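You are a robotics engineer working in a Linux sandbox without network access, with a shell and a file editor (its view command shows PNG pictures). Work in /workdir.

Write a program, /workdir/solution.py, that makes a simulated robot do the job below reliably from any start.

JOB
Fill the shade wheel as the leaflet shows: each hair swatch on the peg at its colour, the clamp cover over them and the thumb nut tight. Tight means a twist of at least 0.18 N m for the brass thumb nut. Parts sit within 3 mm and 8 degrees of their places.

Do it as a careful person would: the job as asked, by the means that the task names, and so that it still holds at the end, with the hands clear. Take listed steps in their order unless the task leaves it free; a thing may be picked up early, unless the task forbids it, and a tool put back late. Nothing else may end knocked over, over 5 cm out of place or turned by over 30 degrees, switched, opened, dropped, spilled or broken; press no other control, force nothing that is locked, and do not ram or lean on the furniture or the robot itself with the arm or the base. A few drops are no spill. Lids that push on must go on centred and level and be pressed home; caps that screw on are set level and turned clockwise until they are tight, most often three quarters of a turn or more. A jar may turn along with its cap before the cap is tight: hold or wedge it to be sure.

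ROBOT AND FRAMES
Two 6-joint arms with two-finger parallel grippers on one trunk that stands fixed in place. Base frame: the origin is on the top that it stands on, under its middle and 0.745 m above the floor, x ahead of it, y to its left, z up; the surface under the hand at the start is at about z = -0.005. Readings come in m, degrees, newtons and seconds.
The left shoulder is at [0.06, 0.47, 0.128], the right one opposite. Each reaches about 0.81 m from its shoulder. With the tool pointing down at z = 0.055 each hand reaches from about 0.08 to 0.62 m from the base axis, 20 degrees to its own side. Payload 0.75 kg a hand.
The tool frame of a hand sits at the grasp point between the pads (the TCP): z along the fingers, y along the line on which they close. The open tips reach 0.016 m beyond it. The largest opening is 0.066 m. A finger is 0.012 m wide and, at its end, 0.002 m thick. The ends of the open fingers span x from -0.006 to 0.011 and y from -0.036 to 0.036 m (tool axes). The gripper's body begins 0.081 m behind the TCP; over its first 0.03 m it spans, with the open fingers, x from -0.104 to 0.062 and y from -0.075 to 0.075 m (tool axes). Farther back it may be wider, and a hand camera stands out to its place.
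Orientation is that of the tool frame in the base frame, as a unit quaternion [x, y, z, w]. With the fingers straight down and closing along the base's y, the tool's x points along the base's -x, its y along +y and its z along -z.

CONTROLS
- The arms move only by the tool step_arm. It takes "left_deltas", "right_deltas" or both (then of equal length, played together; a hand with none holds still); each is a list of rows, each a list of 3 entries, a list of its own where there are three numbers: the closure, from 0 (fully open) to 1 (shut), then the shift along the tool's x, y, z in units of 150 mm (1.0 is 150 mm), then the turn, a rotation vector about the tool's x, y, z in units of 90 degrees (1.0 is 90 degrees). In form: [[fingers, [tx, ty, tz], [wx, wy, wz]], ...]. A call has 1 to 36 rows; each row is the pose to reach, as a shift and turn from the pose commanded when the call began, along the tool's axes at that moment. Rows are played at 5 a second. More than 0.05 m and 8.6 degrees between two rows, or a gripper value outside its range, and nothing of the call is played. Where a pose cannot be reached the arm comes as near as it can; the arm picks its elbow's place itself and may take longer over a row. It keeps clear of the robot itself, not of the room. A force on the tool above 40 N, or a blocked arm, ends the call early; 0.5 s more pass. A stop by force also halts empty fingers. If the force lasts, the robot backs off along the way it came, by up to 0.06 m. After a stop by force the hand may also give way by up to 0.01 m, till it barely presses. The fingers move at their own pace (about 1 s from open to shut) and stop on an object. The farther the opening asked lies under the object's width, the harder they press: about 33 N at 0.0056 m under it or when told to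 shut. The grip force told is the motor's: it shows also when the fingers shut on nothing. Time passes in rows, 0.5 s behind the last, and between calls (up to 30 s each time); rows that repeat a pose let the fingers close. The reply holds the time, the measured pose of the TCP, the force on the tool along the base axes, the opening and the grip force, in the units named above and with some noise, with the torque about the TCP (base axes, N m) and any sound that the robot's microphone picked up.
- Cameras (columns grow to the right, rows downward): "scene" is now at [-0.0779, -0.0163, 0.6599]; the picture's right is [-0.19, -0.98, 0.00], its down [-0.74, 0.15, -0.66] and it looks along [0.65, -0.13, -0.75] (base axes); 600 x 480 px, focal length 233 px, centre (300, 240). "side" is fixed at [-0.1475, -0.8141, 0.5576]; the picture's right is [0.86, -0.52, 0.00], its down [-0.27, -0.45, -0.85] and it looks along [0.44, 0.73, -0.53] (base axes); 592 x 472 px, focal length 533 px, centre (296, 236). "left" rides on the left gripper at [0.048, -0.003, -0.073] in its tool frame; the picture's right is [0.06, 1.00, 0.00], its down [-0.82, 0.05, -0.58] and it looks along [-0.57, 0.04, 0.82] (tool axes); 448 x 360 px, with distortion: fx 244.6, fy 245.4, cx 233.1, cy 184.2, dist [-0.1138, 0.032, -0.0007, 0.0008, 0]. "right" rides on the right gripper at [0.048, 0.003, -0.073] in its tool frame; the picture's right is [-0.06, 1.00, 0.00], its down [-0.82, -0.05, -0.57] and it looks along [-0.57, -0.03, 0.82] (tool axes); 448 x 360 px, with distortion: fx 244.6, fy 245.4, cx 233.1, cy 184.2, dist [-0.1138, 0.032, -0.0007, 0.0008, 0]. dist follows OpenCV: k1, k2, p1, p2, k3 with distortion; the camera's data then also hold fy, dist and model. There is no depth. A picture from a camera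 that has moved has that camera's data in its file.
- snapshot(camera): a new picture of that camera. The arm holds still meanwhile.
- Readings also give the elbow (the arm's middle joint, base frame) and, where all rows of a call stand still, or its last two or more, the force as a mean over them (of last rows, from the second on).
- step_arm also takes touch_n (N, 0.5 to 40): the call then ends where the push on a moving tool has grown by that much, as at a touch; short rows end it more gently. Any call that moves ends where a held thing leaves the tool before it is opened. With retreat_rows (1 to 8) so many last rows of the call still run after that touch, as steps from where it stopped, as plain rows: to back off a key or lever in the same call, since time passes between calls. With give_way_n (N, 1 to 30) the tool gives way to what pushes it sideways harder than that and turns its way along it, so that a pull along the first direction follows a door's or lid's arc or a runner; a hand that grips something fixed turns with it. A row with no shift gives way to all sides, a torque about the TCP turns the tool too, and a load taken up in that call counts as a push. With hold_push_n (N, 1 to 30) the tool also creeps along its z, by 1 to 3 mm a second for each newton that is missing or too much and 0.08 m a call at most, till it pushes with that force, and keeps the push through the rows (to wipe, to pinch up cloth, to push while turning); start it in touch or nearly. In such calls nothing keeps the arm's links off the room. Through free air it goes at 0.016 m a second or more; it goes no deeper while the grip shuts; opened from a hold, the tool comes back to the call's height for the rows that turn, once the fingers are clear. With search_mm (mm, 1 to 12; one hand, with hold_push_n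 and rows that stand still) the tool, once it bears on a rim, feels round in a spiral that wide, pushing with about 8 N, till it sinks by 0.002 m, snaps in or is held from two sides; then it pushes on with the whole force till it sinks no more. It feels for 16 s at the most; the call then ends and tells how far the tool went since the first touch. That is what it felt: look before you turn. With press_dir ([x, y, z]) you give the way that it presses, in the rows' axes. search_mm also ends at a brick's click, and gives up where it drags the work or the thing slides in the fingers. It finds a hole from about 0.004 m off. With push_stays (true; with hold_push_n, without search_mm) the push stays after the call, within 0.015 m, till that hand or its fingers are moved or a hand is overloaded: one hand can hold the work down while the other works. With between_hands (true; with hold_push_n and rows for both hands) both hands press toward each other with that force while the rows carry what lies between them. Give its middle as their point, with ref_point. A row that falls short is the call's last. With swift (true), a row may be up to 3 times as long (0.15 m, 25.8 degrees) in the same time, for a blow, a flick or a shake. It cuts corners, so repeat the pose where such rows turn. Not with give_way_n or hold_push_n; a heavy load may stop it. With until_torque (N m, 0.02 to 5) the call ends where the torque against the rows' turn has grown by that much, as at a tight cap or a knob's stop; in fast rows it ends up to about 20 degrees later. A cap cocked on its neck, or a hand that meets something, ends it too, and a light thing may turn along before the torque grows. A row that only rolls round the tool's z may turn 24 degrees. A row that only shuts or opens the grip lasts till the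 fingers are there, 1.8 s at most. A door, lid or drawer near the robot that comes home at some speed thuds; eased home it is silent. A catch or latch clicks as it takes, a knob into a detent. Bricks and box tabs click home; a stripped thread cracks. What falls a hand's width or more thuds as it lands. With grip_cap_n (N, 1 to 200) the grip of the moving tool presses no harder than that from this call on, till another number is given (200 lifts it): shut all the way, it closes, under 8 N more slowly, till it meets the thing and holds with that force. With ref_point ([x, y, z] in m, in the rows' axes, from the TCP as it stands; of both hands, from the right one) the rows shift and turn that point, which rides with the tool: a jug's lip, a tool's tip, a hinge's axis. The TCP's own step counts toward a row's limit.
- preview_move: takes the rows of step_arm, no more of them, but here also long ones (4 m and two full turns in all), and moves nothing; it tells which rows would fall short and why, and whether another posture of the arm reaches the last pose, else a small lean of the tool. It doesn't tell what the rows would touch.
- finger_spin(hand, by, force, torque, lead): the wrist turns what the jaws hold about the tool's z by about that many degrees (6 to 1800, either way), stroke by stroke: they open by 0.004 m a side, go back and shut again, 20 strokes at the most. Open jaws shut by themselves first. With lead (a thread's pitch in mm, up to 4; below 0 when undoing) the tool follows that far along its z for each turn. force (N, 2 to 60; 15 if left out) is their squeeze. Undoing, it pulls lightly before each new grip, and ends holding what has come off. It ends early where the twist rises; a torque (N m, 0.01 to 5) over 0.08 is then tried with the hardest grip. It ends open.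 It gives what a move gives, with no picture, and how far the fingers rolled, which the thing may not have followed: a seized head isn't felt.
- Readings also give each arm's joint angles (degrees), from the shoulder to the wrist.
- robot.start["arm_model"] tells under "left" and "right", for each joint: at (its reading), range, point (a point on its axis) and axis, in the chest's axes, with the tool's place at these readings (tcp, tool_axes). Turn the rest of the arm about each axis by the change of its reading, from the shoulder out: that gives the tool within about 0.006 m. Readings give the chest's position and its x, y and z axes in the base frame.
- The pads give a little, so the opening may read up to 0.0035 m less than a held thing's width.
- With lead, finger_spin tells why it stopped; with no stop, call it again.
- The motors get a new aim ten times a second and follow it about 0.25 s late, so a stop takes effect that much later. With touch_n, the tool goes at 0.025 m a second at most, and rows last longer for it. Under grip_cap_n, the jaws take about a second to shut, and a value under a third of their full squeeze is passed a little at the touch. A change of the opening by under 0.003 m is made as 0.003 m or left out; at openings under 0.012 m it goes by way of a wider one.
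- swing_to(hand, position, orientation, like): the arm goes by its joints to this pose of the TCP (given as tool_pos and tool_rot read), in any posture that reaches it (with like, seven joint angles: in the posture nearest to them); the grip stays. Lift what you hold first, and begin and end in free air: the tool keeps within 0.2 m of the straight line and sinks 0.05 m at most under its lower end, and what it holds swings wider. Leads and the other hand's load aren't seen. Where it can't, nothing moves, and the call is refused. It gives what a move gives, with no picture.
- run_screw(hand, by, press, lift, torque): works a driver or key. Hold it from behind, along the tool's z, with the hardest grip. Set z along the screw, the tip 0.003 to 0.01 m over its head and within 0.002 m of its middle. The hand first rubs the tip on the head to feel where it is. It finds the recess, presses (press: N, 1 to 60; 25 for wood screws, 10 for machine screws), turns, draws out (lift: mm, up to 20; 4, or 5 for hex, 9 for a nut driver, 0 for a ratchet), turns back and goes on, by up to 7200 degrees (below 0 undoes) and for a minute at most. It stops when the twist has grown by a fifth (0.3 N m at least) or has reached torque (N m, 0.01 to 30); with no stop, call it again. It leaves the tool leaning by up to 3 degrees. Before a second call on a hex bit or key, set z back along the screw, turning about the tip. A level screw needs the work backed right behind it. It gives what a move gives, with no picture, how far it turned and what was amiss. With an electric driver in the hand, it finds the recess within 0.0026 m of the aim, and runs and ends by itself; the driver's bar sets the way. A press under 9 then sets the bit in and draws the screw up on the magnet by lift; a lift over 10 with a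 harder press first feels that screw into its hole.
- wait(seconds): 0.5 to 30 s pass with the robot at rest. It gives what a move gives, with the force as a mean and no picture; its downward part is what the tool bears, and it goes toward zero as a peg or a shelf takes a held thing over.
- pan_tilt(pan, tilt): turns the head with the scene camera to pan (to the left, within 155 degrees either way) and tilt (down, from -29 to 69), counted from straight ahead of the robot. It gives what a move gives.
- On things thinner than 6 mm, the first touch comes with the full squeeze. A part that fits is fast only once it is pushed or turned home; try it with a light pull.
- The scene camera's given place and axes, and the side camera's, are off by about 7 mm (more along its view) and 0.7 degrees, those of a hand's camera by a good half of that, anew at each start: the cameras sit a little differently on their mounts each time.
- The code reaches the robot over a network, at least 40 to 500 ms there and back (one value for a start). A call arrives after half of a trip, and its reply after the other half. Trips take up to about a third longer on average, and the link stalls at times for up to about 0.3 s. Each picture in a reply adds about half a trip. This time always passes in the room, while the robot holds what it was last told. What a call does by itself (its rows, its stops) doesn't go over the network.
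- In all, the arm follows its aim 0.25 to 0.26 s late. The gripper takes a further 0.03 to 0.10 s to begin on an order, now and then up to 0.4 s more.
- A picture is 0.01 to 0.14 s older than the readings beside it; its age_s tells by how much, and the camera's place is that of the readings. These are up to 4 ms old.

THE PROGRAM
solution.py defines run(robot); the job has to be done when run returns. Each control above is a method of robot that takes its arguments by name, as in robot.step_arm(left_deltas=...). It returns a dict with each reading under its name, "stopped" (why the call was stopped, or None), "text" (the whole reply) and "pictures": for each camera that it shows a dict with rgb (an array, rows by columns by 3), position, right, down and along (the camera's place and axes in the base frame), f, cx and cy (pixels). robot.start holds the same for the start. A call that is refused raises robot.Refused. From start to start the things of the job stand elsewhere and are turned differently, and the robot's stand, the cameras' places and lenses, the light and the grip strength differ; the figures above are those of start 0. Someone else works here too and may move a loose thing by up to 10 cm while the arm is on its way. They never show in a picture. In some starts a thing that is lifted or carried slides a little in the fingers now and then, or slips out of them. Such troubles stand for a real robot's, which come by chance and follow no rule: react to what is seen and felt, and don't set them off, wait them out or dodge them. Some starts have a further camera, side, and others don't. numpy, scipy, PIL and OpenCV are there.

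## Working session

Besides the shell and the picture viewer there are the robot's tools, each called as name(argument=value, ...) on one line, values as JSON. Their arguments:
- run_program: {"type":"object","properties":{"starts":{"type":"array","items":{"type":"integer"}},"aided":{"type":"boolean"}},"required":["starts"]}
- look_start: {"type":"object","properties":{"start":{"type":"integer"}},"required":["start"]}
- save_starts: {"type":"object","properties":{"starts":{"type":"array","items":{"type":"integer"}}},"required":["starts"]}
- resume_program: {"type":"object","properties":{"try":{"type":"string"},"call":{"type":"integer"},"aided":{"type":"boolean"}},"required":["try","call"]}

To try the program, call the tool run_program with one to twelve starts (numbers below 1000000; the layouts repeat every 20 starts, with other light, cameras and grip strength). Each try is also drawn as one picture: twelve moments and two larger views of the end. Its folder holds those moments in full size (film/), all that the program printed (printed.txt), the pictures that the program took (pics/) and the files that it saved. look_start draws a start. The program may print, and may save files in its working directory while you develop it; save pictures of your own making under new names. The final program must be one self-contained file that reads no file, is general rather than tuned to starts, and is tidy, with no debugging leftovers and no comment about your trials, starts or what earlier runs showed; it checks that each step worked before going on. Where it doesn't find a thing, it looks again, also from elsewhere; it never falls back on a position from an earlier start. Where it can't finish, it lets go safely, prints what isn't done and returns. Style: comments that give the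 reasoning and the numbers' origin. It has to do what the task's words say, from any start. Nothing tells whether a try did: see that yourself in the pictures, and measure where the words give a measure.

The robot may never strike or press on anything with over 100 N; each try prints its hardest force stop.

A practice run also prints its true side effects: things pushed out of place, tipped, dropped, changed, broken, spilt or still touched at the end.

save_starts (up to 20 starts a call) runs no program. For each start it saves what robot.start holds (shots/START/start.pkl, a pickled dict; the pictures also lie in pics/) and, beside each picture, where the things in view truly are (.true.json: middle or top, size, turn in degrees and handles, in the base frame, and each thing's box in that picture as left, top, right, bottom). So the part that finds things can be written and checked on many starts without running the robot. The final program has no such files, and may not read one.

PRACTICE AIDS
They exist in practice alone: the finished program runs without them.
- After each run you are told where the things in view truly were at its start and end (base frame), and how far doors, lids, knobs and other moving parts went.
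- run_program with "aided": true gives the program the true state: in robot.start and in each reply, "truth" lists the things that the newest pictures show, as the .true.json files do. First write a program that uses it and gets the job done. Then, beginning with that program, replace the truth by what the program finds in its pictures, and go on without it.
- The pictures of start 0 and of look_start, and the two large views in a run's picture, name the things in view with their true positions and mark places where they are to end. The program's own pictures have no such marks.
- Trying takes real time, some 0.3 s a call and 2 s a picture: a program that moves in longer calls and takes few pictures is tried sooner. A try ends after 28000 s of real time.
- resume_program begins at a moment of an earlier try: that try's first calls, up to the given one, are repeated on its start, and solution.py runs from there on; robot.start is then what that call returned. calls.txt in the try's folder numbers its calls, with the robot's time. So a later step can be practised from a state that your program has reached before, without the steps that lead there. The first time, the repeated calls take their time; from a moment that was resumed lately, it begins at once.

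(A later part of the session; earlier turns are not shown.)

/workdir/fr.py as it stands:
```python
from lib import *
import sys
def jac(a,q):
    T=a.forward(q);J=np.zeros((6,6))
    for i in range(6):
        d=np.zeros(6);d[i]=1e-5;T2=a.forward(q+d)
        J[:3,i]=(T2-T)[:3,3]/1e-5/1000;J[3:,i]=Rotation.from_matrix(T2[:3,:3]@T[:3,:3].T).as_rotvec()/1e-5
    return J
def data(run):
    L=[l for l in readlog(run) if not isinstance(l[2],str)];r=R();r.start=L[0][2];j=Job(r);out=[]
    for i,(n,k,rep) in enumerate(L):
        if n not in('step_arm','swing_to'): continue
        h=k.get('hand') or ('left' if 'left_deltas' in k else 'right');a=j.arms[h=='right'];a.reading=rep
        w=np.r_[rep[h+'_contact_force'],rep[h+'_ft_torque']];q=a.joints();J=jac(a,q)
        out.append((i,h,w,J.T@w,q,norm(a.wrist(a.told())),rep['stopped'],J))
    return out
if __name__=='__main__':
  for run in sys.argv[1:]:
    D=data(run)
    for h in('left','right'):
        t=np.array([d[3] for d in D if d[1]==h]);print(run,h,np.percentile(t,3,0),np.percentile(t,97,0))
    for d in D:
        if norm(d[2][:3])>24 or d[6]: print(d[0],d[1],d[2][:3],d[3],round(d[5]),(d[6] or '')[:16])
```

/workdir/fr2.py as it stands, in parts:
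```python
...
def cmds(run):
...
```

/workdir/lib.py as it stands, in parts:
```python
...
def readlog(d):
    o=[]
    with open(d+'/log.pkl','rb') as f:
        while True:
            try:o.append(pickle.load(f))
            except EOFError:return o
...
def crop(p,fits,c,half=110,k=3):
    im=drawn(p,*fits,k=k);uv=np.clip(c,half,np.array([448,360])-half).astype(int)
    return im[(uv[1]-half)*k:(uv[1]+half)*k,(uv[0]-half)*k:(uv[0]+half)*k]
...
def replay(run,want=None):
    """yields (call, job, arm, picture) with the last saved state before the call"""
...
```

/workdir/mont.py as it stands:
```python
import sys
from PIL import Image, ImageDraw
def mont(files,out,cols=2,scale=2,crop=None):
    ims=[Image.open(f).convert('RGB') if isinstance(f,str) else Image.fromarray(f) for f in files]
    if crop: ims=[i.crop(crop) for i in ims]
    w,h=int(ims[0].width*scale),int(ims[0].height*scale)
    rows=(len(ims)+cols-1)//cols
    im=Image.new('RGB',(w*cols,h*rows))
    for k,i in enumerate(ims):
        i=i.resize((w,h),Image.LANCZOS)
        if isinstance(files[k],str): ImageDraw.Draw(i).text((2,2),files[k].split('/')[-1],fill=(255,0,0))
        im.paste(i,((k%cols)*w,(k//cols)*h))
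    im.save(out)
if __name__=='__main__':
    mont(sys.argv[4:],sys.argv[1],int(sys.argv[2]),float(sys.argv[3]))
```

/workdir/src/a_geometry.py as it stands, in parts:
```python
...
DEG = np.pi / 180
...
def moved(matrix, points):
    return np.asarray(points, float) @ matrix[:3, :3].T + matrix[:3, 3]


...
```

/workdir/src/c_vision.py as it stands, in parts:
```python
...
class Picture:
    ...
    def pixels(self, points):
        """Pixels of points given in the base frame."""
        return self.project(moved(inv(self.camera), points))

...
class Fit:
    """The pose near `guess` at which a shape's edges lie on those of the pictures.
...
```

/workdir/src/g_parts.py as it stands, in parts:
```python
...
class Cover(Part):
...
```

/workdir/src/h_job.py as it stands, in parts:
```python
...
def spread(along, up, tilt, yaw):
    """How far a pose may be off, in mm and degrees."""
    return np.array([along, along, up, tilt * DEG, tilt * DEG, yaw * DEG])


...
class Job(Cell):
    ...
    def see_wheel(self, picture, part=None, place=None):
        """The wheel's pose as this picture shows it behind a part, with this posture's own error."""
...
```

run_program(starts=[23,25,27,29])

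```text
start 23: the program ran to its end; ended at 938 s after 617 calls; force stops 0; side effects: none; picture: runs/019_start23/film.png
truly, at the start (base frame, m): shade wheel stand middle [0.309, -0.118, 0.036], turned -176.0 degrees; red hair swatch middle [0.261, -0.309, 0.014], turned -5.0 degrees; orange hair swatch middle [0.248, -0.458, 0.014], turned -5.0 degrees; yellow hair swatch middle [0.301, 0.218, 0.014], turned -13.0 degrees; green hair swatch middle [0.244, -0.508, 0.014], turned -5.0 degrees; teal hair swatch middle [0.334, 0.364, 0.014], turned -13.0 degrees; blue hair swatch middle [0.28, 0.12, 0.014], turned -13.0 degrees; purple hair swatch middle [0.257, -0.358, 0.014], turned -5.0 degrees; pink hair swatch middle [0.312, 0.266, 0.014], turned -13.0 degrees; white hair swatch middle [0.265, -0.259, 0.014], turned -5.0 degrees; grey hair swatch middle [0.252, -0.408, 0.014], turned -5.0 degrees; brown hair swatch middle [0.323, 0.315, 0.014], turned -13.0 degrees; black hair swatch middle [0.291, 0.169, 0.014], turned -13.0 degrees; clamp cover middle [0.415, 0.119, 0.011], turned -126.0 degrees; brass thumb nut middle [0.397, -0.292, 0.011], turned 34.0 degrees; cream parts board middle [0.359, 0.23, 0.004], turned -103.0 degrees
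truly, at the end (base frame, m): shade wheel stand middle [0.309, -0.119, 0.036], turned -177.0 degrees; red hair swatch middle [0.313, -0.196, 0.045], turned -87.0 degrees; orange hair swatch middle [0.274, -0.187, 0.045], turned -118.0 degrees; yellow hair swatch middle [0.244, -0.162, 0.045], turned -146.0 degrees; green hair swatch middle [0.232, -0.124, 0.045], turned -177.0 degrees; teal hair swatch middle [0.24, -0.084, 0.045], turned 154.0 degrees; blue hair swatch middle [0.267, -0.055, 0.045], turned 123.0 degrees; purple hair swatch middle [0.304, -0.042, 0.045], turned 93.0 degrees; pink hair swatch middle [0.344, -0.05, 0.045], turned 64.0 degrees; white hair swatch middle [0.373, -0.077, 0.045], turned 34.0 degrees; grey hair swatch middle [0.386, -0.115, 0.045], turned 3.0 degrees; brown hair swatch middle [0.378, -0.153, 0.045], turned -27.0 degrees; black hair swatch middle [0.351, -0.183, 0.045], turned -56.0 degrees; clamp cover middle [0.309, -0.119, 0.057], turned -77.0 degrees; brass thumb nut middle [0.309, -0.119, 0.073], turned 22.0 degrees; green parts board middle [0.307, -0.388, 0.004], turned -95.0 degrees
brown swatch: it isn't where it was
Done: the wheel is filled and clamped tight.

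start 25: the program ran to its end; ended at 720 s after 625 calls; force stops 0; side effects: none; picture: runs/019_start25/film.png
truly, at the start (base frame, m): shade wheel stand middle [0.353, -0.014, 0.039], turned -8.0 degrees; red hair swatch middle [0.306, -0.26, 0.017], turned 12.0 degrees; orange hair swatch middle [0.337, -0.407, 0.017], turned 12.0 degrees; yellow hair swatch middle [0.247, 0.242, 0.017], turned 5.0 degrees; green hair swatch middle [0.348, -0.456, 0.017], turned 12.0 degrees; teal hair swatch middle [0.233, 0.391, 0.017], turned 5.0 degrees; blue hair swatch middle [0.257, 0.143, 0.017], turned 5.0 degrees; purple hair swatch middle [0.316, -0.309, 0.017], turned 12.0 degrees; pink hair swatch middle [0.242, 0.292, 0.017], turned 5.0 degrees; white hair swatch middle [0.295, -0.211, 0.017], turned 12.0 degrees; grey hair swatch middle [0.327, -0.358, 0.017], turned 12.0 degrees; brown hair swatch middle [0.238, 0.342, 0.017], turned 5.0 degrees; black hair swatch middle [0.252, 0.192, 0.017], turned 5.0 degrees; clamp cover middle [0.369, 0.196, 0.014], turned -164.0 degrees; brass thumb nut middle [0.418, -0.208, 0.014], turned -133.0 degrees; shade wheel leaflet middle [0.612, -0.056, 0.132], turned -77.0 degrees
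truly, at the end (base frame, m): shade wheel stand middle [0.355, -0.017, 0.039], turned -12.0 degrees; red hair swatch middle [0.371, 0.058, 0.048], turned 78.0 degrees; orange hair swatch middle [0.407, 0.04, 0.048], turned 48.0 degrees; yellow hair swatch middle [0.429, 0.007, 0.048], turned 18.0 degrees; green hair swatch middle [0.43, -0.033, 0.048], turned -12.0 degrees; teal hair swatch middle [0.414, -0.068, 0.048], turned -41.0 degrees; blue hair swatch middle [0.379, -0.09, 0.048], turned -72.0 degrees; purple hair swatch middle [0.34, -0.092, 0.048], turned -102.0 degrees; pink hair swatch middle [0.305, -0.074, 0.048], turned -132.0 degrees; white hair swatch middle [0.282, -0.04, 0.048], turned -163.0 degrees; grey hair swatch middle [0.28, -0.001, 0.048], turned 168.0 degrees; brown hair swatch middle [0.298, 0.035, 0.048], turned 138.0 degrees; black hair swatch middle [0.331, 0.057, 0.048], turned 109.0 degrees; clamp cover middle [0.356, -0.017, 0.06], turned -177.0 degrees; brass thumb nut middle [0.355, -0.017, 0.076], turned 68.0 degrees; green parts board middle [0.373, -0.323, 0.006], turned -78.0 degrees
Done: the wheel is filled and clamped tight.

start 27: the program ran to its end; ended at 690 s after 630 calls; force stops 0; side effects: none; picture: runs/019_start27/film.png
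truly, at the start (base frame, m): shade wheel stand middle [0.347, -0.013, 0.033], turned 23.0 degrees; red hair swatch middle [0.305, -0.269, 0.011], turned 12.0 degrees; orange hair swatch middle [0.336, -0.416, 0.011], turned 12.0 degrees; yellow hair swatch middle [0.255, 0.253, 0.011], turned 6.0 degrees; green hair swatch middle [0.347, -0.465, 0.011], turned 12.0 degrees; teal hair swatch middle [0.24, 0.402, 0.011], turned 6.0 degrees; blue hair swatch middle [0.265, 0.153, 0.011], turned 6.0 degrees; purple hair swatch middle [0.315, -0.318, 0.011], turned 12.0 degrees; pink hair swatch middle [0.25, 0.302, 0.011], turned 6.0 degrees; white hair swatch middle [0.294, -0.22, 0.011], turned 12.0 degrees; grey hair swatch middle [0.326, -0.367, 0.011], turned 12.0 degrees; brown hair swatch middle [0.245, 0.352, 0.011], turned 6.0 degrees; black hair swatch middle [0.26, 0.203, 0.011], turned 6.0 degrees; clamp cover middle [0.393, 0.256, 0.008], turned -13.0 degrees; brass thumb nut middle [0.402, -0.304, 0.008], turned -89.0 degrees; shade wheel leaflet middle [0.603, -0.037, 0.127], turned -83.0 degrees
truly, at the end (base frame, m): shade wheel stand middle [0.379, 0.018, 0.033], turned 39.0 degrees; red hair swatch middle [0.33, 0.077, 0.042], turned 129.0 degrees; orange hair swatch middle [0.366, 0.093, 0.042], turned 99.0 degrees; yellow hair swatch middle [0.406, 0.089, 0.042], turned 70.0 degrees; green hair swatch middle [0.438, 0.066, 0.042], turned 40.0 degrees; teal hair swatch middle [0.455, 0.03, 0.042], turned 9.0 degrees; blue hair swatch middle [0.451, -0.01, 0.042], turned -21.0 degrees; purple hair swatch middle [0.428, -0.042, 0.042], turned -51.0 degrees; pink hair swatch middle [0.39, -0.059, 0.042], turned -81.0 degrees; white hair swatch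 middle [0.352, -0.054, 0.042], turned -110.0 degrees; grey hair swatch middle [0.319, -0.031, 0.042], turned -141.0 degrees; brown hair swatch middle [0.303, 0.006, 0.042], turned -171.0 degrees; black hair swatch middle [0.307, 0.045, 0.042], turned 159.0 degrees; clamp cover middle [0.379, 0.018, 0.054], turned -33.0 degrees; brass thumb nut middle [0.379, 0.018, 0.07], turned 96.0 degrees; green parts board middle [0.372, -0.331, 0.001], turned -78.0 degrees
thumb nut: the wheel isn't where it was
thumb nut: the fingers didn't get round it
thumb nut: the fingers didn't get round it
Not done: the thumb nut isn't tight

start 29: the program ran to its end; ended at 770 s after 543 calls; force stops 0; side effects: none; picture: runs/019_start29/film.png
truly, at the start (base frame, m): shade wheel stand middle [0.301, 0.055, 0.031], turned 107.0 degrees; red hair swatch middle [0.248, -0.153, 0.009], turned -9.0 degrees; orange hair swatch middle [0.225, -0.301, 0.009], turned -9.0 degrees; yellow hair swatch middle [0.303, 0.357, 0.009], turned -10.0 degrees; green hair swatch middle [0.217, -0.35, 0.009], turned -9.0 degrees; teal hair swatch middle [0.328, 0.505, 0.009], turned -10.0 degrees; blue hair swatch middle [0.286, 0.258, 0.009], turned -10.0 degrees; purple hair swatch middle [0.241, -0.202, 0.009], turned -9.0 degrees; pink hair swatch middle [0.311, 0.406, 0.009], turned -10.0 degrees; white hair swatch middle [0.256, -0.103, 0.009], turned -9.0 degrees; grey hair swatch middle [0.233, -0.251, 0.009], turned -9.0 degrees; brown hair swatch middle [0.32, 0.455, 0.009], turned -10.0 degrees; black hair swatch middle [0.294, 0.308, 0.009], turned -10.0 degrees; clamp cover middle [0.429, 0.313, 0.006], turned 141.0 degrees; brass thumb nut middle [0.364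, -0.186, 0.006], turned -99.0 degrees; cream parts board middle [0.359, 0.372, -0.001], turned -100.0 degrees
truly, at the end (base frame, m): shade wheel stand middle [0.301, 0.055, 0.031], turned 107.0 degrees; red hair swatch middle [0.227, 0.032, 0.04], turned -163.0 degrees; orange hair swatch middle [0.226, 0.073, 0.04], turned 166.0 degrees; yellow hair swatch middle [0.245, 0.108, 0.04], turned 137.0 degrees; green hair swatch middle [0.278, 0.129, 0.04], turned 107.0 degrees; teal hair swatch middle [0.318, 0.13, 0.04], turned 77.0 degrees; blue hair swatch middle [0.353, 0.111, 0.04], turned 47.0 degrees; purple hair swatch middle [0.374, 0.078, 0.04], turned 17.0 degrees; pink hair swatch middle [0.376, 0.038, 0.04], turned -11.0 degrees; white hair swatch middle [0.357, 0.003, 0.04], turned -42.0 degrees; grey hair swatch middle [0.323, -0.019, 0.04], turned -73.0 degrees; brown hair swatch middle [0.284, -0.02, 0.04], turned -103.0 degrees; black hair swatch middle [0.248, -0.001, 0.04], turned -133.0 degrees; clamp cover middle [0.301, 0.056, 0.052], turned 97.0 degrees; brass thumb nut middle [0.301, 0.055, 0.068], turned -114.0 degrees; cream parts board middle [0.359, 0.372, -0.001], turned -100.0 degrees
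Done: the wheel is filled and clamped tight.
```

```bash
cd /workdir; sed -n '/SEATED thumb nut/,$p' runs/019_start27/notes.txt | cut -c1-130 | head -60; echo; sed -n '/SEATED thumb nut/,$p' runs/019_start25/notes.txt | grep -v " at " | cut -c1-130 | head -24
```

```text
[501 518s] SEATED thumb nut [ 0.02  0.18 -1.28 -1.39 -0.01  0.00] 0.80 32
[505 520s] wheel [-0.05  0.15  0.05 -0.08 -0.13  0.03] [0.93] 369
[507 523s]    at 84.72 [ 0.23  0.90 -0.19] [-0.50  0.30  0.70] 567.46
[508 524s]    at 84.72 [-0.29 -1.30 -0.24] [-14.30 -25.00  -5.30] 568.44
[511 531s] stroke 0.00
[515 537s] wheel [ 0.15 -0.13  0.16 -0.15 -0.09  0.12] [0.91] 290
[517 538s]    at 84.84 [-0.59 -0.40 -2.06] [17.70 26.70  1.60] 567.49
[518 539s]    at 84.84 [-0.39 -0.20 -1.66] [17.20 28.10  3.10] 567.42
[521 546s] stroke 0.07
[525 551s] wheel [-0.02  0.13  0.06 -0.12 -0.02 -0.08] [0.89] 293
[528 558s] stroke 0.07
[532 564s] wheel [-0.29 -0.02  0.16 -0.14 -0.04 -0.09] [0.91] 289
[535 571s] stroke 0.04
[539 576s] wheel [ 0.09  0.15 -0.00 -0.09 -0.09 -0.04] [0.89] 278
[541 578s]    at 84.67 [-0.29  0.71  0.43] [ -8.70 -15.10  -2.60] 567.02
[544 584s] stroke 0.05
[548 589s] wheel [-0.21 -0.21  0.04 -0.13 -0.08 -0.09] [0.91] 288
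[551 596s] stroke 0.04
[555 601s] wheel [ 0.25 -0.33  0.36 -0.13 -0.06  0.00] [0.88] 290
[558 608s] stroke 0.24
[562 614s] wheel [ -45.13   58.68    1.08    0.09    0.08 -100.50] [0.11, 0.12, 0.14] 44
[562 614s] SETBACK thumb nut the wheel isn't where it was
[567 620s] wheel [ 1.96  5.87 -0.95  0.03  0.00  1.45] [0.17, 0.18, 0.15] 98
[569 622s] wheel [ 15.70 -40.92  -0.17   0.21   0.05  16.38] [0.18, 0.22, 0.89] 452
[575 630s] wheel [ 0.44 -0.43  0.39 -0.15 -0.08  0.39] [0.92] 259
[581 636s] wheel [ 0.21  0.16  0.27 -0.15 -0.03 -0.10] [0.92] 258
[587 643s] wheel [-0.30 -0.47  0.28 -0.14 -0.10 -0.07] [0.93] 265
[593 649s] wheel [-0.12  0.64  0.34 -0.11 -0.11  0.07] [0.93] 259
[593 649s] SETBACK thumb nut the fingers didn't get round it
[599 655s] wheel [-0.03  0.50 -0.47  0.03  0.03 -0.23] [0.89] 477
[605 662s] wheel [ 0.15 -0.91  0.11 -0.12 -0.10  0.29] [0.93] 266
[611 669s] wheel [ 0.11  0.04  0.45 -0.13 -0.09 -0.14] [0.94] 264
[617 675s] wheel [-0.05  0.05  0.31 -0.12 -0.10  0.07] [0.92] 261
[623 682s] wheel [ 0.08 -0.01  0.24 -0.15 -0.08 -0.00] [0.94] 267
[623 682s] SETBACK thumb nut the fingers didn't get round it
[629 688s] wheel [-0.41  0.33 -0.58  0.05  0.01 -0.22] [0.9] 477

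[544 591s] SEATED thumb nut [-0.14  0.03 -1.17 -0.00 -1.09 -0.00] 0.72 29
[548 597s] wheel [ 0.22  0.23  0.13 -0.12 -0.22  0.02] [0.84] 286
[554 608s] stroke 0.04
[558 614s] wheel [-0.27 -0.48  0.10  0.03 -0.16  0.12] [0.76] 211
[561 622s] stroke 0.03
[565 628s] wheel [-0.05 -0.03  0.25  0.11 -0.14 -0.08] [0.74] 212
[571 639s] stroke 0.08
[575 644s] wheel [-1.72 -1.51  0.33  0.04 -0.25 -2.68] [0.77] 219
[578 654s] stroke 0.07
[582 660s] wheel [-0.74 -0.21  0.49  0.12 -0.15 -0.52] [0.76] 214
[587 669s] stroke 0.10
[591 674s] wheel [-0.42 -0.55  0.44  0.13 -0.17 -0.68] [0.77] 224
[597 685s] stroke 0.04
[601 691s] wheel [ 0.24  0.21  0.13  0.00 -0.13 -0.14] [0.77] 235
[611 705s] wheel [-0.13 -0.15  0.14  0.01 -0.17 -0.08] [0.74] 217
[618 712s] twists [0.00 0.00 0.28 0.07 0.21 0.38 0.42]
[623 716s] wheel [-0.07 -0.18  0.26 -0.03 -0.25  0.14] [0.84] 291
[623 716s] SEATED thumb nut [ 0.04  0.08 -0.39 -0.47  0.08  0.00] 0.82 33
```

```bash
cd /workdir && cat > tl.py <<'EOF'
from fr2 import *
run=sys.argv[1];L=[l for l in readlog(run) if not isinstance(l[2],str)]
for d in cmds(run):
    if any(int(a)<=d['i']<=int(b) for a,b in zip(sys.argv[2::2],sys.argv[3::2])):
        r=L[d['i']][2];print(d['i'],d['n'][:5],len(d['c']),r['time_s'],d['p'],round(d['q'][5]/DEG),d['f'],r[d['h']+'_ft_torque'],round(d['open'],1),r[d['h']+'_finger_force'],[l[:50] for l in r['text'].split('\n') if not l.startswith(('left','right','chest','head','time'))])
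EOF
python3 tl.py runs/019_start27 552 566 570 578; python3 - <<'EOF'
import cv2,numpy as np,glob
fs=[glob.glob('/workdir/runs/019_start27/dbg/%04d_wheel.jpg'%i)[0] for i in (555,562,569,575)]
im=[cv2.resize(cv2.imread(f),(560,450)) for f in fs]
cv2.imwrite('/tmp/a.png',np.vstack([np.hstack(im[:2]),np.hstack(im[2:])]))
EOF
```

```text
552 step_ 1 596.4 [350.40 -16.40  82.90] 163 [-14.80 -22.90  -6.60] [0.44, -0.11, 0.0] 30.8 10.2 []
553 step_ 1 597.4 [350.80 -16.80  83.70] 163 [-10.20 -15.90  -6.10] [0.43, -0.13, 0.0] 45.6 0.1 []
554 step_ 15 600.9 [350.40 -17.00  83.70] -163 [ -6.40 -11.10  -4.90] [-0.01, -0.07, 0.04] 45.6 0.0 []
556 step_ 1 601.9 [350.80 -16.90  84.60] -163 [ 0.00 -1.50 -2.30] [0.41, -0.11, 0.01] 45.6 0.0 []
557 step_ 1 603.8 [350.30 -17.20  84.60] -163 [11.10 18.30  5.30] [-0.41, 0.24, 0.02] 31.2 10.2 []
558 step_ 15 608.3 [354.20 -14.80  84.30] 162 [11.60 16.70  1.20] [-0.09, -0.1, 0.24] 27.2 9.2 []
559 step_ 1 609.0 [354.30 -14.80  84.30] 162 [12.00 19.30  3.30] [-0.27, 0.34, 0.0] 27.2 10.1 []
560 step_ 1 610.2 [354.40 -14.80  84.30] 162 [ 1.90  3.90 -1.00] [0.23, -0.04, 0.02] 46.4 0.0 []
561 step_ 15 613.8 [354.50 -15.40  87.70] -162 [ -6.60 -12.70  -4.00] [0.12, -0.13, 0.01] 46.4 0.1 []
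563 step_ 4 615.8 [353.80 -15.90 134.30] -162 [-13.00 -21.70  -8.30] [0.35, -0.24, -0.01] 46.4 0.0 []
564 step_ 1 616.6 [353.90 -16.30 136.10] -162 [4.90 6.20 1.90] [-0.08, 0.17, 0.0] 46.4 0.0 []
565 step_ 1 618.1 [353.60 -15.90 134.20] -162 [-5.50 -8.40 -4.70] [0.36, -0.32, 0.01] 66.0 0.1 []
566 swing 1 619.5 [283.30 -27.30 218.10] -144 [ 7.10 21.10  6.20] [-0.33, 0.18, -0.19] 66.0 0.1 []
570 step_ 1 623.3 [284.60 -62.60 266.70] -126 [-0.10 -0.60 -2.10] [0.06, -0.08, 0.07] 66.0 0.1 []
571 step_ 1 625.1 [285.00 -62.70 266.90] -127 [ 1.10 -0.90 -2.60] [0.0, -0.04, -0.04] 46.4 0.1 []
572 swing 1 626.8 [363.20 -13.80 152.80] -73 [-18.10 -28.90 -10.40] [0.32, -0.31, 0.01] 46.4 0.0 []
573 step_ 3 628.0 [369.30  -3.80 112.20] -73 [-18.10 -27.40  -5.80] [-0.34, 0.26, -0.01] 46.4 0.0 []
574 step_ 5 629.5 [370.40  -1.80 109.30] -162 [ -7.70 -12.40  -3.00] [0.11, -0.2, -0.01] 46.4 0.0 []
576 step_ 2 630.7 [366.80  -8.60 130.20] -162 [14.70 22.10  1.10] [0.35, -0.23, 0.03] 46.4 0.1 []
577 step_ 1 631.4 [364.90 -11.30 140.20] -162 [-2.20 -3.20 -9.50] [0.33, -0.27, 0.03] 46.4 0.0 []
578 swing 1 633.3 [363.70 -12.50 145.50] -73 [-3.70 -6.10 -3.40] [0.34, -0.13, 0.07] 46.4 0.0 []
```

View /tmp/a.png

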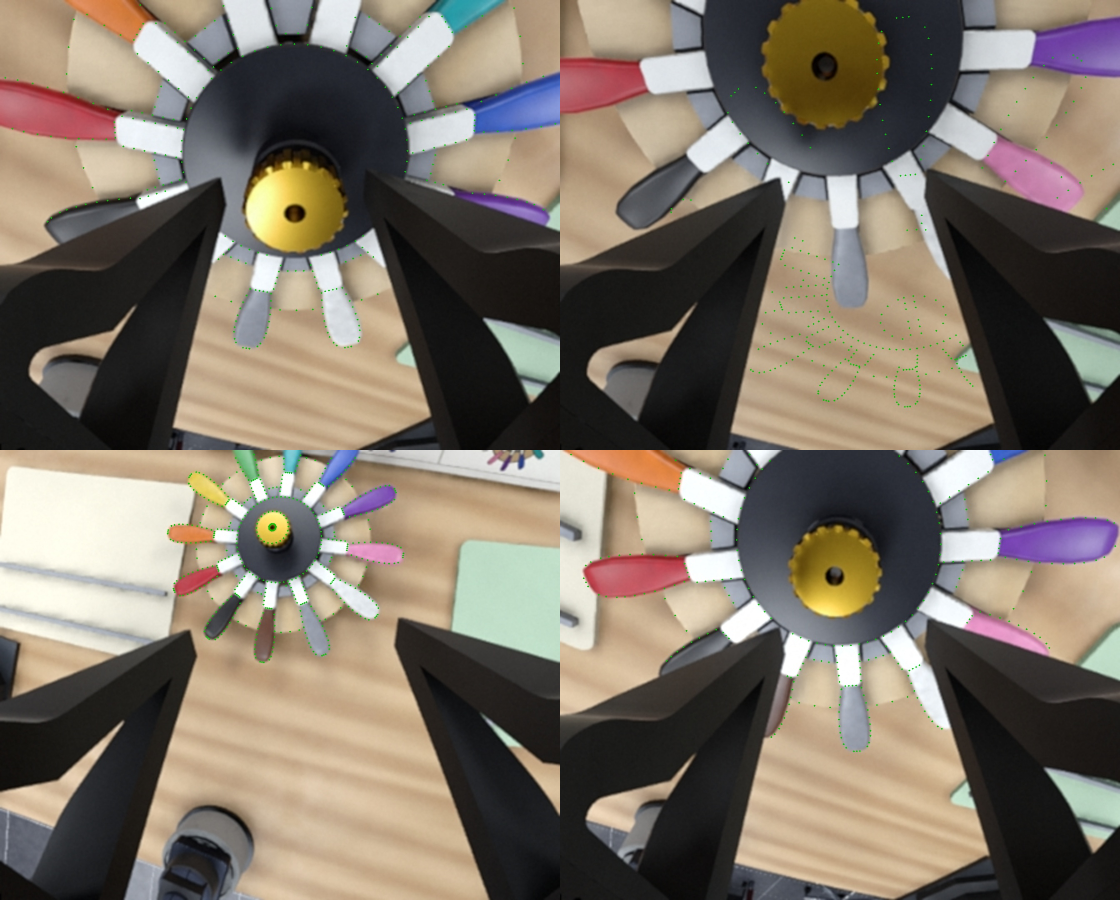

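```bash
cd /workdir && cat > turns.py <<'EOF'
from fr2 import *
for run in sys.argv[1:]:
    L=[l for l in readlog(run) if not isinstance(l[2],str)];o=[]
    for d in cmds(run):
        if 'until_torque' in L[d['i']][1]: o.append((round((d['q'][5]-d['q0'][5])/DEG),round(d['open'],1),L[d['i']][2][d['h']+'_ft_torque'][2]))
    print(run,sum(x[0] for x in o),min(x[1] for x in o),o[-2:])
EOF
python3 turns.py runs/018_start2? runs/019_start2?; for s in 23 25 27 29; do echo; echo $s; grep -c meeting runs/019_start$s/notes.txt; grep "STOP\|twists" runs/019_start$s/notes.txt | cut -c1-150; done; cat > stats.py <<'EOF'
import re,sys,numpy as np
np.set_printoptions(precision=1,suppress=True,linewidth=200)
def nums(l): return [float(x) for x in re.findall(r'-?\d+\.?\d*|inf',l.split('] ',1)[1])]
for run in sys.argv[1:]:
    N=open(run+'/notes.txt').read().split('\n');g=lambda k:[l for l in N if '] '+k in l]
    T=np.array([nums(l) for l in g('THREAD')]);S=np.array([nums(l) for l in g('SEATED')]);H=np.array([nums(l) for l in g('held')]);W=np.array([nums(l)[:7] for l in g('wheel')]);R=np.array([nums(l) for l in g('relocate')])
    print(run[5:],'thr',len(T),abs(T[:,:2]).max(0),'seat',len(S),abs(S[:,:6]).max(0),S[:,6].min(),'held',len(H),H[:,6].min(),'wheel',W[:,6].min(),'reloc',np.sort(R[:,6])[:2].tolist(),R[R[:,6]>.6,9].max(),'meet',len(g('meeting')),'at',len(g('   at')),'sight',len(g('sight ')),'stops',len(g('STOP')))
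    for l in g('held'):
        v=nums(l)
        if max(map(abs,v[:3]))>1.8 or max(map(abs,v[3:6]))>3 or v[6]<.62: print('    ',l)
    for l in g('twists')+g('SETBACK')+g('REFUSED'): print('    ',l[:150])
EOF
python3 stats.py runs/019_start2?
```

```text
runs/018_start21 2185 30.5 [(326, 30.8, 0.05), (233, 30.8, -0.17)]
runs/018_start22 2179 30.7 [(325, 30.7, 0.07), (227, 30.7, -0.23)]
runs/019_start23 2162 30.8 [(325, 30.8, 0.0), (211, 30.8, -0.13)]
runs/019_start25 2203 30.7 [(325, 31.7, 0.04), (252, 31.0, -0.26)]
runs/019_start27 2276 27.2 [(325, 30.8, 0.04), (325, 27.2, 0.24)]
runs/019_start29 2176 30.6 [(325, 31.5, 0.07), (225, 30.8, -0.15)]

23
4
[611 930s] twists [0.00 0.00 0.22 0.24 0.24 0.21 0.25 0.27 0.35 0.34]

25
3
[618 712s] twists [0.00 0.00 0.28 0.07 0.21 0.38 0.42]

27
2

29
3
[537 762s] twists [0.00 0.00 0.30 0.29]
019_start23 thr 14 [0.6 0.9] seat 28 [0.4 0.6 2.3 1.1 3.8 1.8] 0.52 held 64 0.68 wheel 0.71 reloc [0.0, 0.8] 1.24 meet 4 at 77 sight 12 stops 0
     [70 126s] held [-0.86  0.03  2.75 -0.09  4.48 -0.05] 0.74 25 29 11.00
     [99 169s] held [-1.16 -0.55  3.51  0.19  4.66  0.86] 0.90 31 37 11.00
     [247 374s] held [ 0.35  0.17  2.17 -0.13  4.73 -0.18] 0.86 31 36 11.00
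     [611 930s] twists [0.00 0.00 0.22 0.24 0.24 0.21 0.25 0.27 0.35 0.34]
     [384 576s] SETBACK brown swatch it isn't where it was
019_start25 thr 17 [2. 1.] seat 27 [0.6 0.5 4.5 1.2 5.3 0.9] 0.55 held 73 0.67 wheel 0.7 reloc [0.72, 0.76] 2.05 meet 3 at 137 sight 12 stops 0
     [48 79s] held [-1.60  0.07  1.99 -0.11  0.87 -0.03] 0.79 31 34 10.90
     [53 82s] held [ 1.24  0.00  1.12 -0.32  4.78  0.01] 0.90 38 38 10.90
     [337 390s] held [ 0.27 -0.04  4.33 -0.10  5.20  0.11] 0.86 33 38 10.90
     [513 569s] held [-0.31 -0.02 -3.64  0.06  3.85 -0.00] 0.85 18 29 30.40
     [618 712s] twists [0.00 0.00 0.28 0.07 0.21 0.38 0.42]
019_start27 thr 15 [0.9 0.9] seat 28 [0.5 0.4 3.3 2.7 4.5 0.7] 0.37 held 67 0.71 wheel 0.11 reloc [0.75, 0.79] 1.93 meet 2 at 108 sight 12 stops 0
     [562 614s] SETBACK thumb nut the wheel isn't where it was
     [593 649s] SETBACK thumb nut the fingers didn't get round it
     [623 682s] SETBACK thumb nut the fingers didn't get round it
019_start29 thr 14 [0.7 0.9] seat 27 [0.5 0.7 2.2 1.3 3.8 2. ] 0.62 held 62 0.68 wheel 0.75 reloc [0.8, 0.82] 2.59 meet 3 at 82 sight 12 stops 0
     [537 762s] twists [0.00 0.00 0.30 0.29]
```

```bash
cd /workdir; grep SEATED runs/019_start2?/notes.txt | awk '{if ($(NF-1)<0.64) print}' | cut -c10-140; grep SEATED runs/019_start2?/notes.txt | python3 -c "
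import sys,re
for l in sys.stdin:
    v=[float(x) for x in re.findall(r'-?\d+\.\d+',l)]
    if abs(v[2])>2.4 or abs(v[4])>4: print(l[9:].strip())"; awk -F'[][ ]' '($2>=44&&$2<=66)||($2>=508&&$2<=520)' runs/019_start25/notes.txt | cut -c1-120; awk -F'[][ ]' '($2>=64&&$2<=72)' runs/019_start23/notes.txt | cut -c1-120
```

```text
start23/notes.txt:[511 765s] SEATED clamp cover [ 0.03  0.46  0.31  0.24 -0.10  0.00] 0.52 38
start25/notes.txt:[495 547s] SEATED clamp cover [-0.34 -0.17  0.31 -0.81  0.77 -0.00] 0.55 42
start27/notes.txt:[466 486s] SEATED clamp cover [-0.12  0.10  2.97  0.26 -0.74 -0.00] 0.37 28
start27/notes.txt:[471 490s] SEATED clamp cover [-0.34 -0.30 -0.19 -1.96  0.28 -0.00] 0.51 46
start27/notes.txt:[474 492s] SEATED clamp cover [-0.26 -0.24 -0.48 -2.69  1.09 -0.00] 0.57 51
start29/notes.txt:[421 574s] SEATED clamp cover [-0.18 -0.27  0.13 -1.10  0.30  0.00] 0.62 48
start25/notes.txt:[58 87s] SEATED red swatch [ 0.44 -0.42  4.46  0.68  5.30 -0.26] 0.93 53
start25/notes.txt:[431 485s] SEATED brown swatch [-0.12 -0.31  3.05  0.44  4.11 -0.09] 1.00 57
start27/notes.txt:[403 427s] SEATED brown swatch [-0.22 -0.20  3.26  0.47  4.48 -0.65] 0.95 58
start27/notes.txt:[439 461s] SEATED brown swatch [ 0.37 -0.36  1.47  0.46  4.22 -0.19] 1.00 57
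start27/notes.txt:[466 486s] SEATED clamp cover [-0.12  0.10  2.97  0.26 -0.74 -0.00] 0.37 28
[46 77s] held [ 0.04  0.05 -0.15 -0.01 -0.23  0.02] 0.79 34 34 10.90
[46 77s] wheel [ 0.20  0.03  0.35 -0.27  0.08 -0.07] [0.95] 82
[48 79s] held [-1.60  0.07  1.99 -0.11  0.87 -0.03] 0.79 31 34 10.90
[48 79s] wheel [-0.13  0.07  0.25 -0.30  0.05 -0.04] [0.91] 85
[49 80s]    at 54.45 [ 0.52  0.35 -1.44] [2.80 2.10 5.80] 555.31
[50 81s]    at 54.45 [-1.43 -1.74 -0.57] [3.40 3.90 4.60] 555.26
[51 82s]    at 54.45 [-0.34  0.14  1.35] [15.20 23.90 -1.90] 552.69
[52 82s]    at 48.45 [-0.22  0.61 -0.22] [ 3.80  4.30 10.30] 550.37
[53 82s] held [ 1.24  0.00  1.12 -0.32  4.78  0.01] 0.90 38 38 10.90
[53 82s] wheel [-0.03  0.10  0.36 -0.23  0.05  0.00] [0.93] 81
[53 82s] THREAD [ 0.70 -0.40  4.73 -1.14  5.06  0.07]
[54 83s]    at 45.56 [-0.38 -0.74 -3.83] [ 7.60 11.90  9.90] 550.31
[58 87s] wheel [ 0.22  0.02  0.34 -0.28  0.07  0.07] [0.96] 86
[58 87s] SEATED red swatch [ 0.44 -0.42  4.46  0.68  5.30 -0.26] 0.93 53
[58 87s] plan orange swatch 4.31 0.00 1.18
[58 87s]   grasp right (-15, False)
[62 92s] relocate [-0.04  0.00  0.10 -0.02  0.06 -0.06] 0.98 56 55 0.10 13.52
[64 94s] relocate [-0.11  0.08  0.93 -0.02  0.23  0.00] 0.89 109 111 0.87 14.45
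[65 95s]    at 16.87 [-0.12  0.49  0.30] [0.10 2.40 7.30] 238.48
[509 563s] held [ 0.50  0.35  1.10 -0.21 -0.52  0.00] 0.94 30 24 30.40
[513 569s] held [-0.31 -0.02 -3.64  0.06  3.85 -0.00] 0.85 18 29 30.40
[513 569s] wheel [ 0.54  0.25 -0.04 -0.02 -0.14 -0.06] [0.82] 234
[515 570s] held [-0.00  0.01  0.07  0.01 -0.15  0.00] 0.91 31 32 30.40
[515 570s] wheel [-0.17 -0.10 -0.13  0.00 -0.09  0.05] [0.83] 234
[516 571s]    at 82.09 [-1.37 -0.12  3.43] [18.30 30.60  2.50] 580.76
[517 572s]    at 82.09 [-1.70 -0.31 -1.67] [-0.30 -2.00 -9.30] 581.69
[518 573s]    at 82.09 [-1.35 -0.00 -0.32] [ 2.10  3.10 -6.30] 580.55
[519 574s]    at 82.09 [-1.21  0.22 -0.34] [ 0.40  1.30 -7.10] 580.71
[520 575s]    at 82.09 [-1.21  0.22 -0.34] [14.50 23.70  1.90] 580.71
[66 118s] held [-0.32  0.18 -0.15 -0.21  0.34 -0.10] 0.88 37 37 11.00
[70 126s] held [-0.86  0.03  2.75 -0.09  4.48 -0.05] 0.74 25 29 11.00
[70 126s] wheel [ 0.23  0.13  0.02  0.04  0.01 -0.01] [0.98] 144
[72 128s] held [ 0.57  0.03  0.03 -0.03  0.52 -0.23] 0.84 32 32 11.00
[72 128s] wheel [-0.23  0.05  0.19 -0.03 -0.00 -0.00] [0.98] 132
```

```bash
cd /workdir && cat > cv.py <<'EOF'
from lib import *
ims=[]
for run,calls in(('runs/019_start27',(452,461,466,471)),('runs/019_start23',(511,)),('runs/019_start25',(495,))):
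    N=open(run+'/notes.txt').read()
    for i,j,a,p in replay(run,calls):
        if '[%d '%i in N and 'SEATED clamp' in ''.join(l for l in N.split('\n') if l.startswith('[%d '%i)):
            c=j.parts[12];g=j.see_wheel(p,c,j.wheel@c.seat)@c.seat
            f=Fit(Cover.shape,[p],g,spread(.01,.01,.01,.01));print(i,f.support)
            ims.append(crop(p,[f],p.pixels(moved(f.pose,Cover.middle)),half=95,k=3))
cv2.imwrite('/tmp/a.png',np.vstack([np.hstack(ims[:2]),np.hstack(ims[2:4])])[...,::-1])
EOF
python3 cv.py
```

```text
466 0.23684210526315788
471 0.26666666666666666
511 0.4794520547945205
495 0.40789473684210525
```

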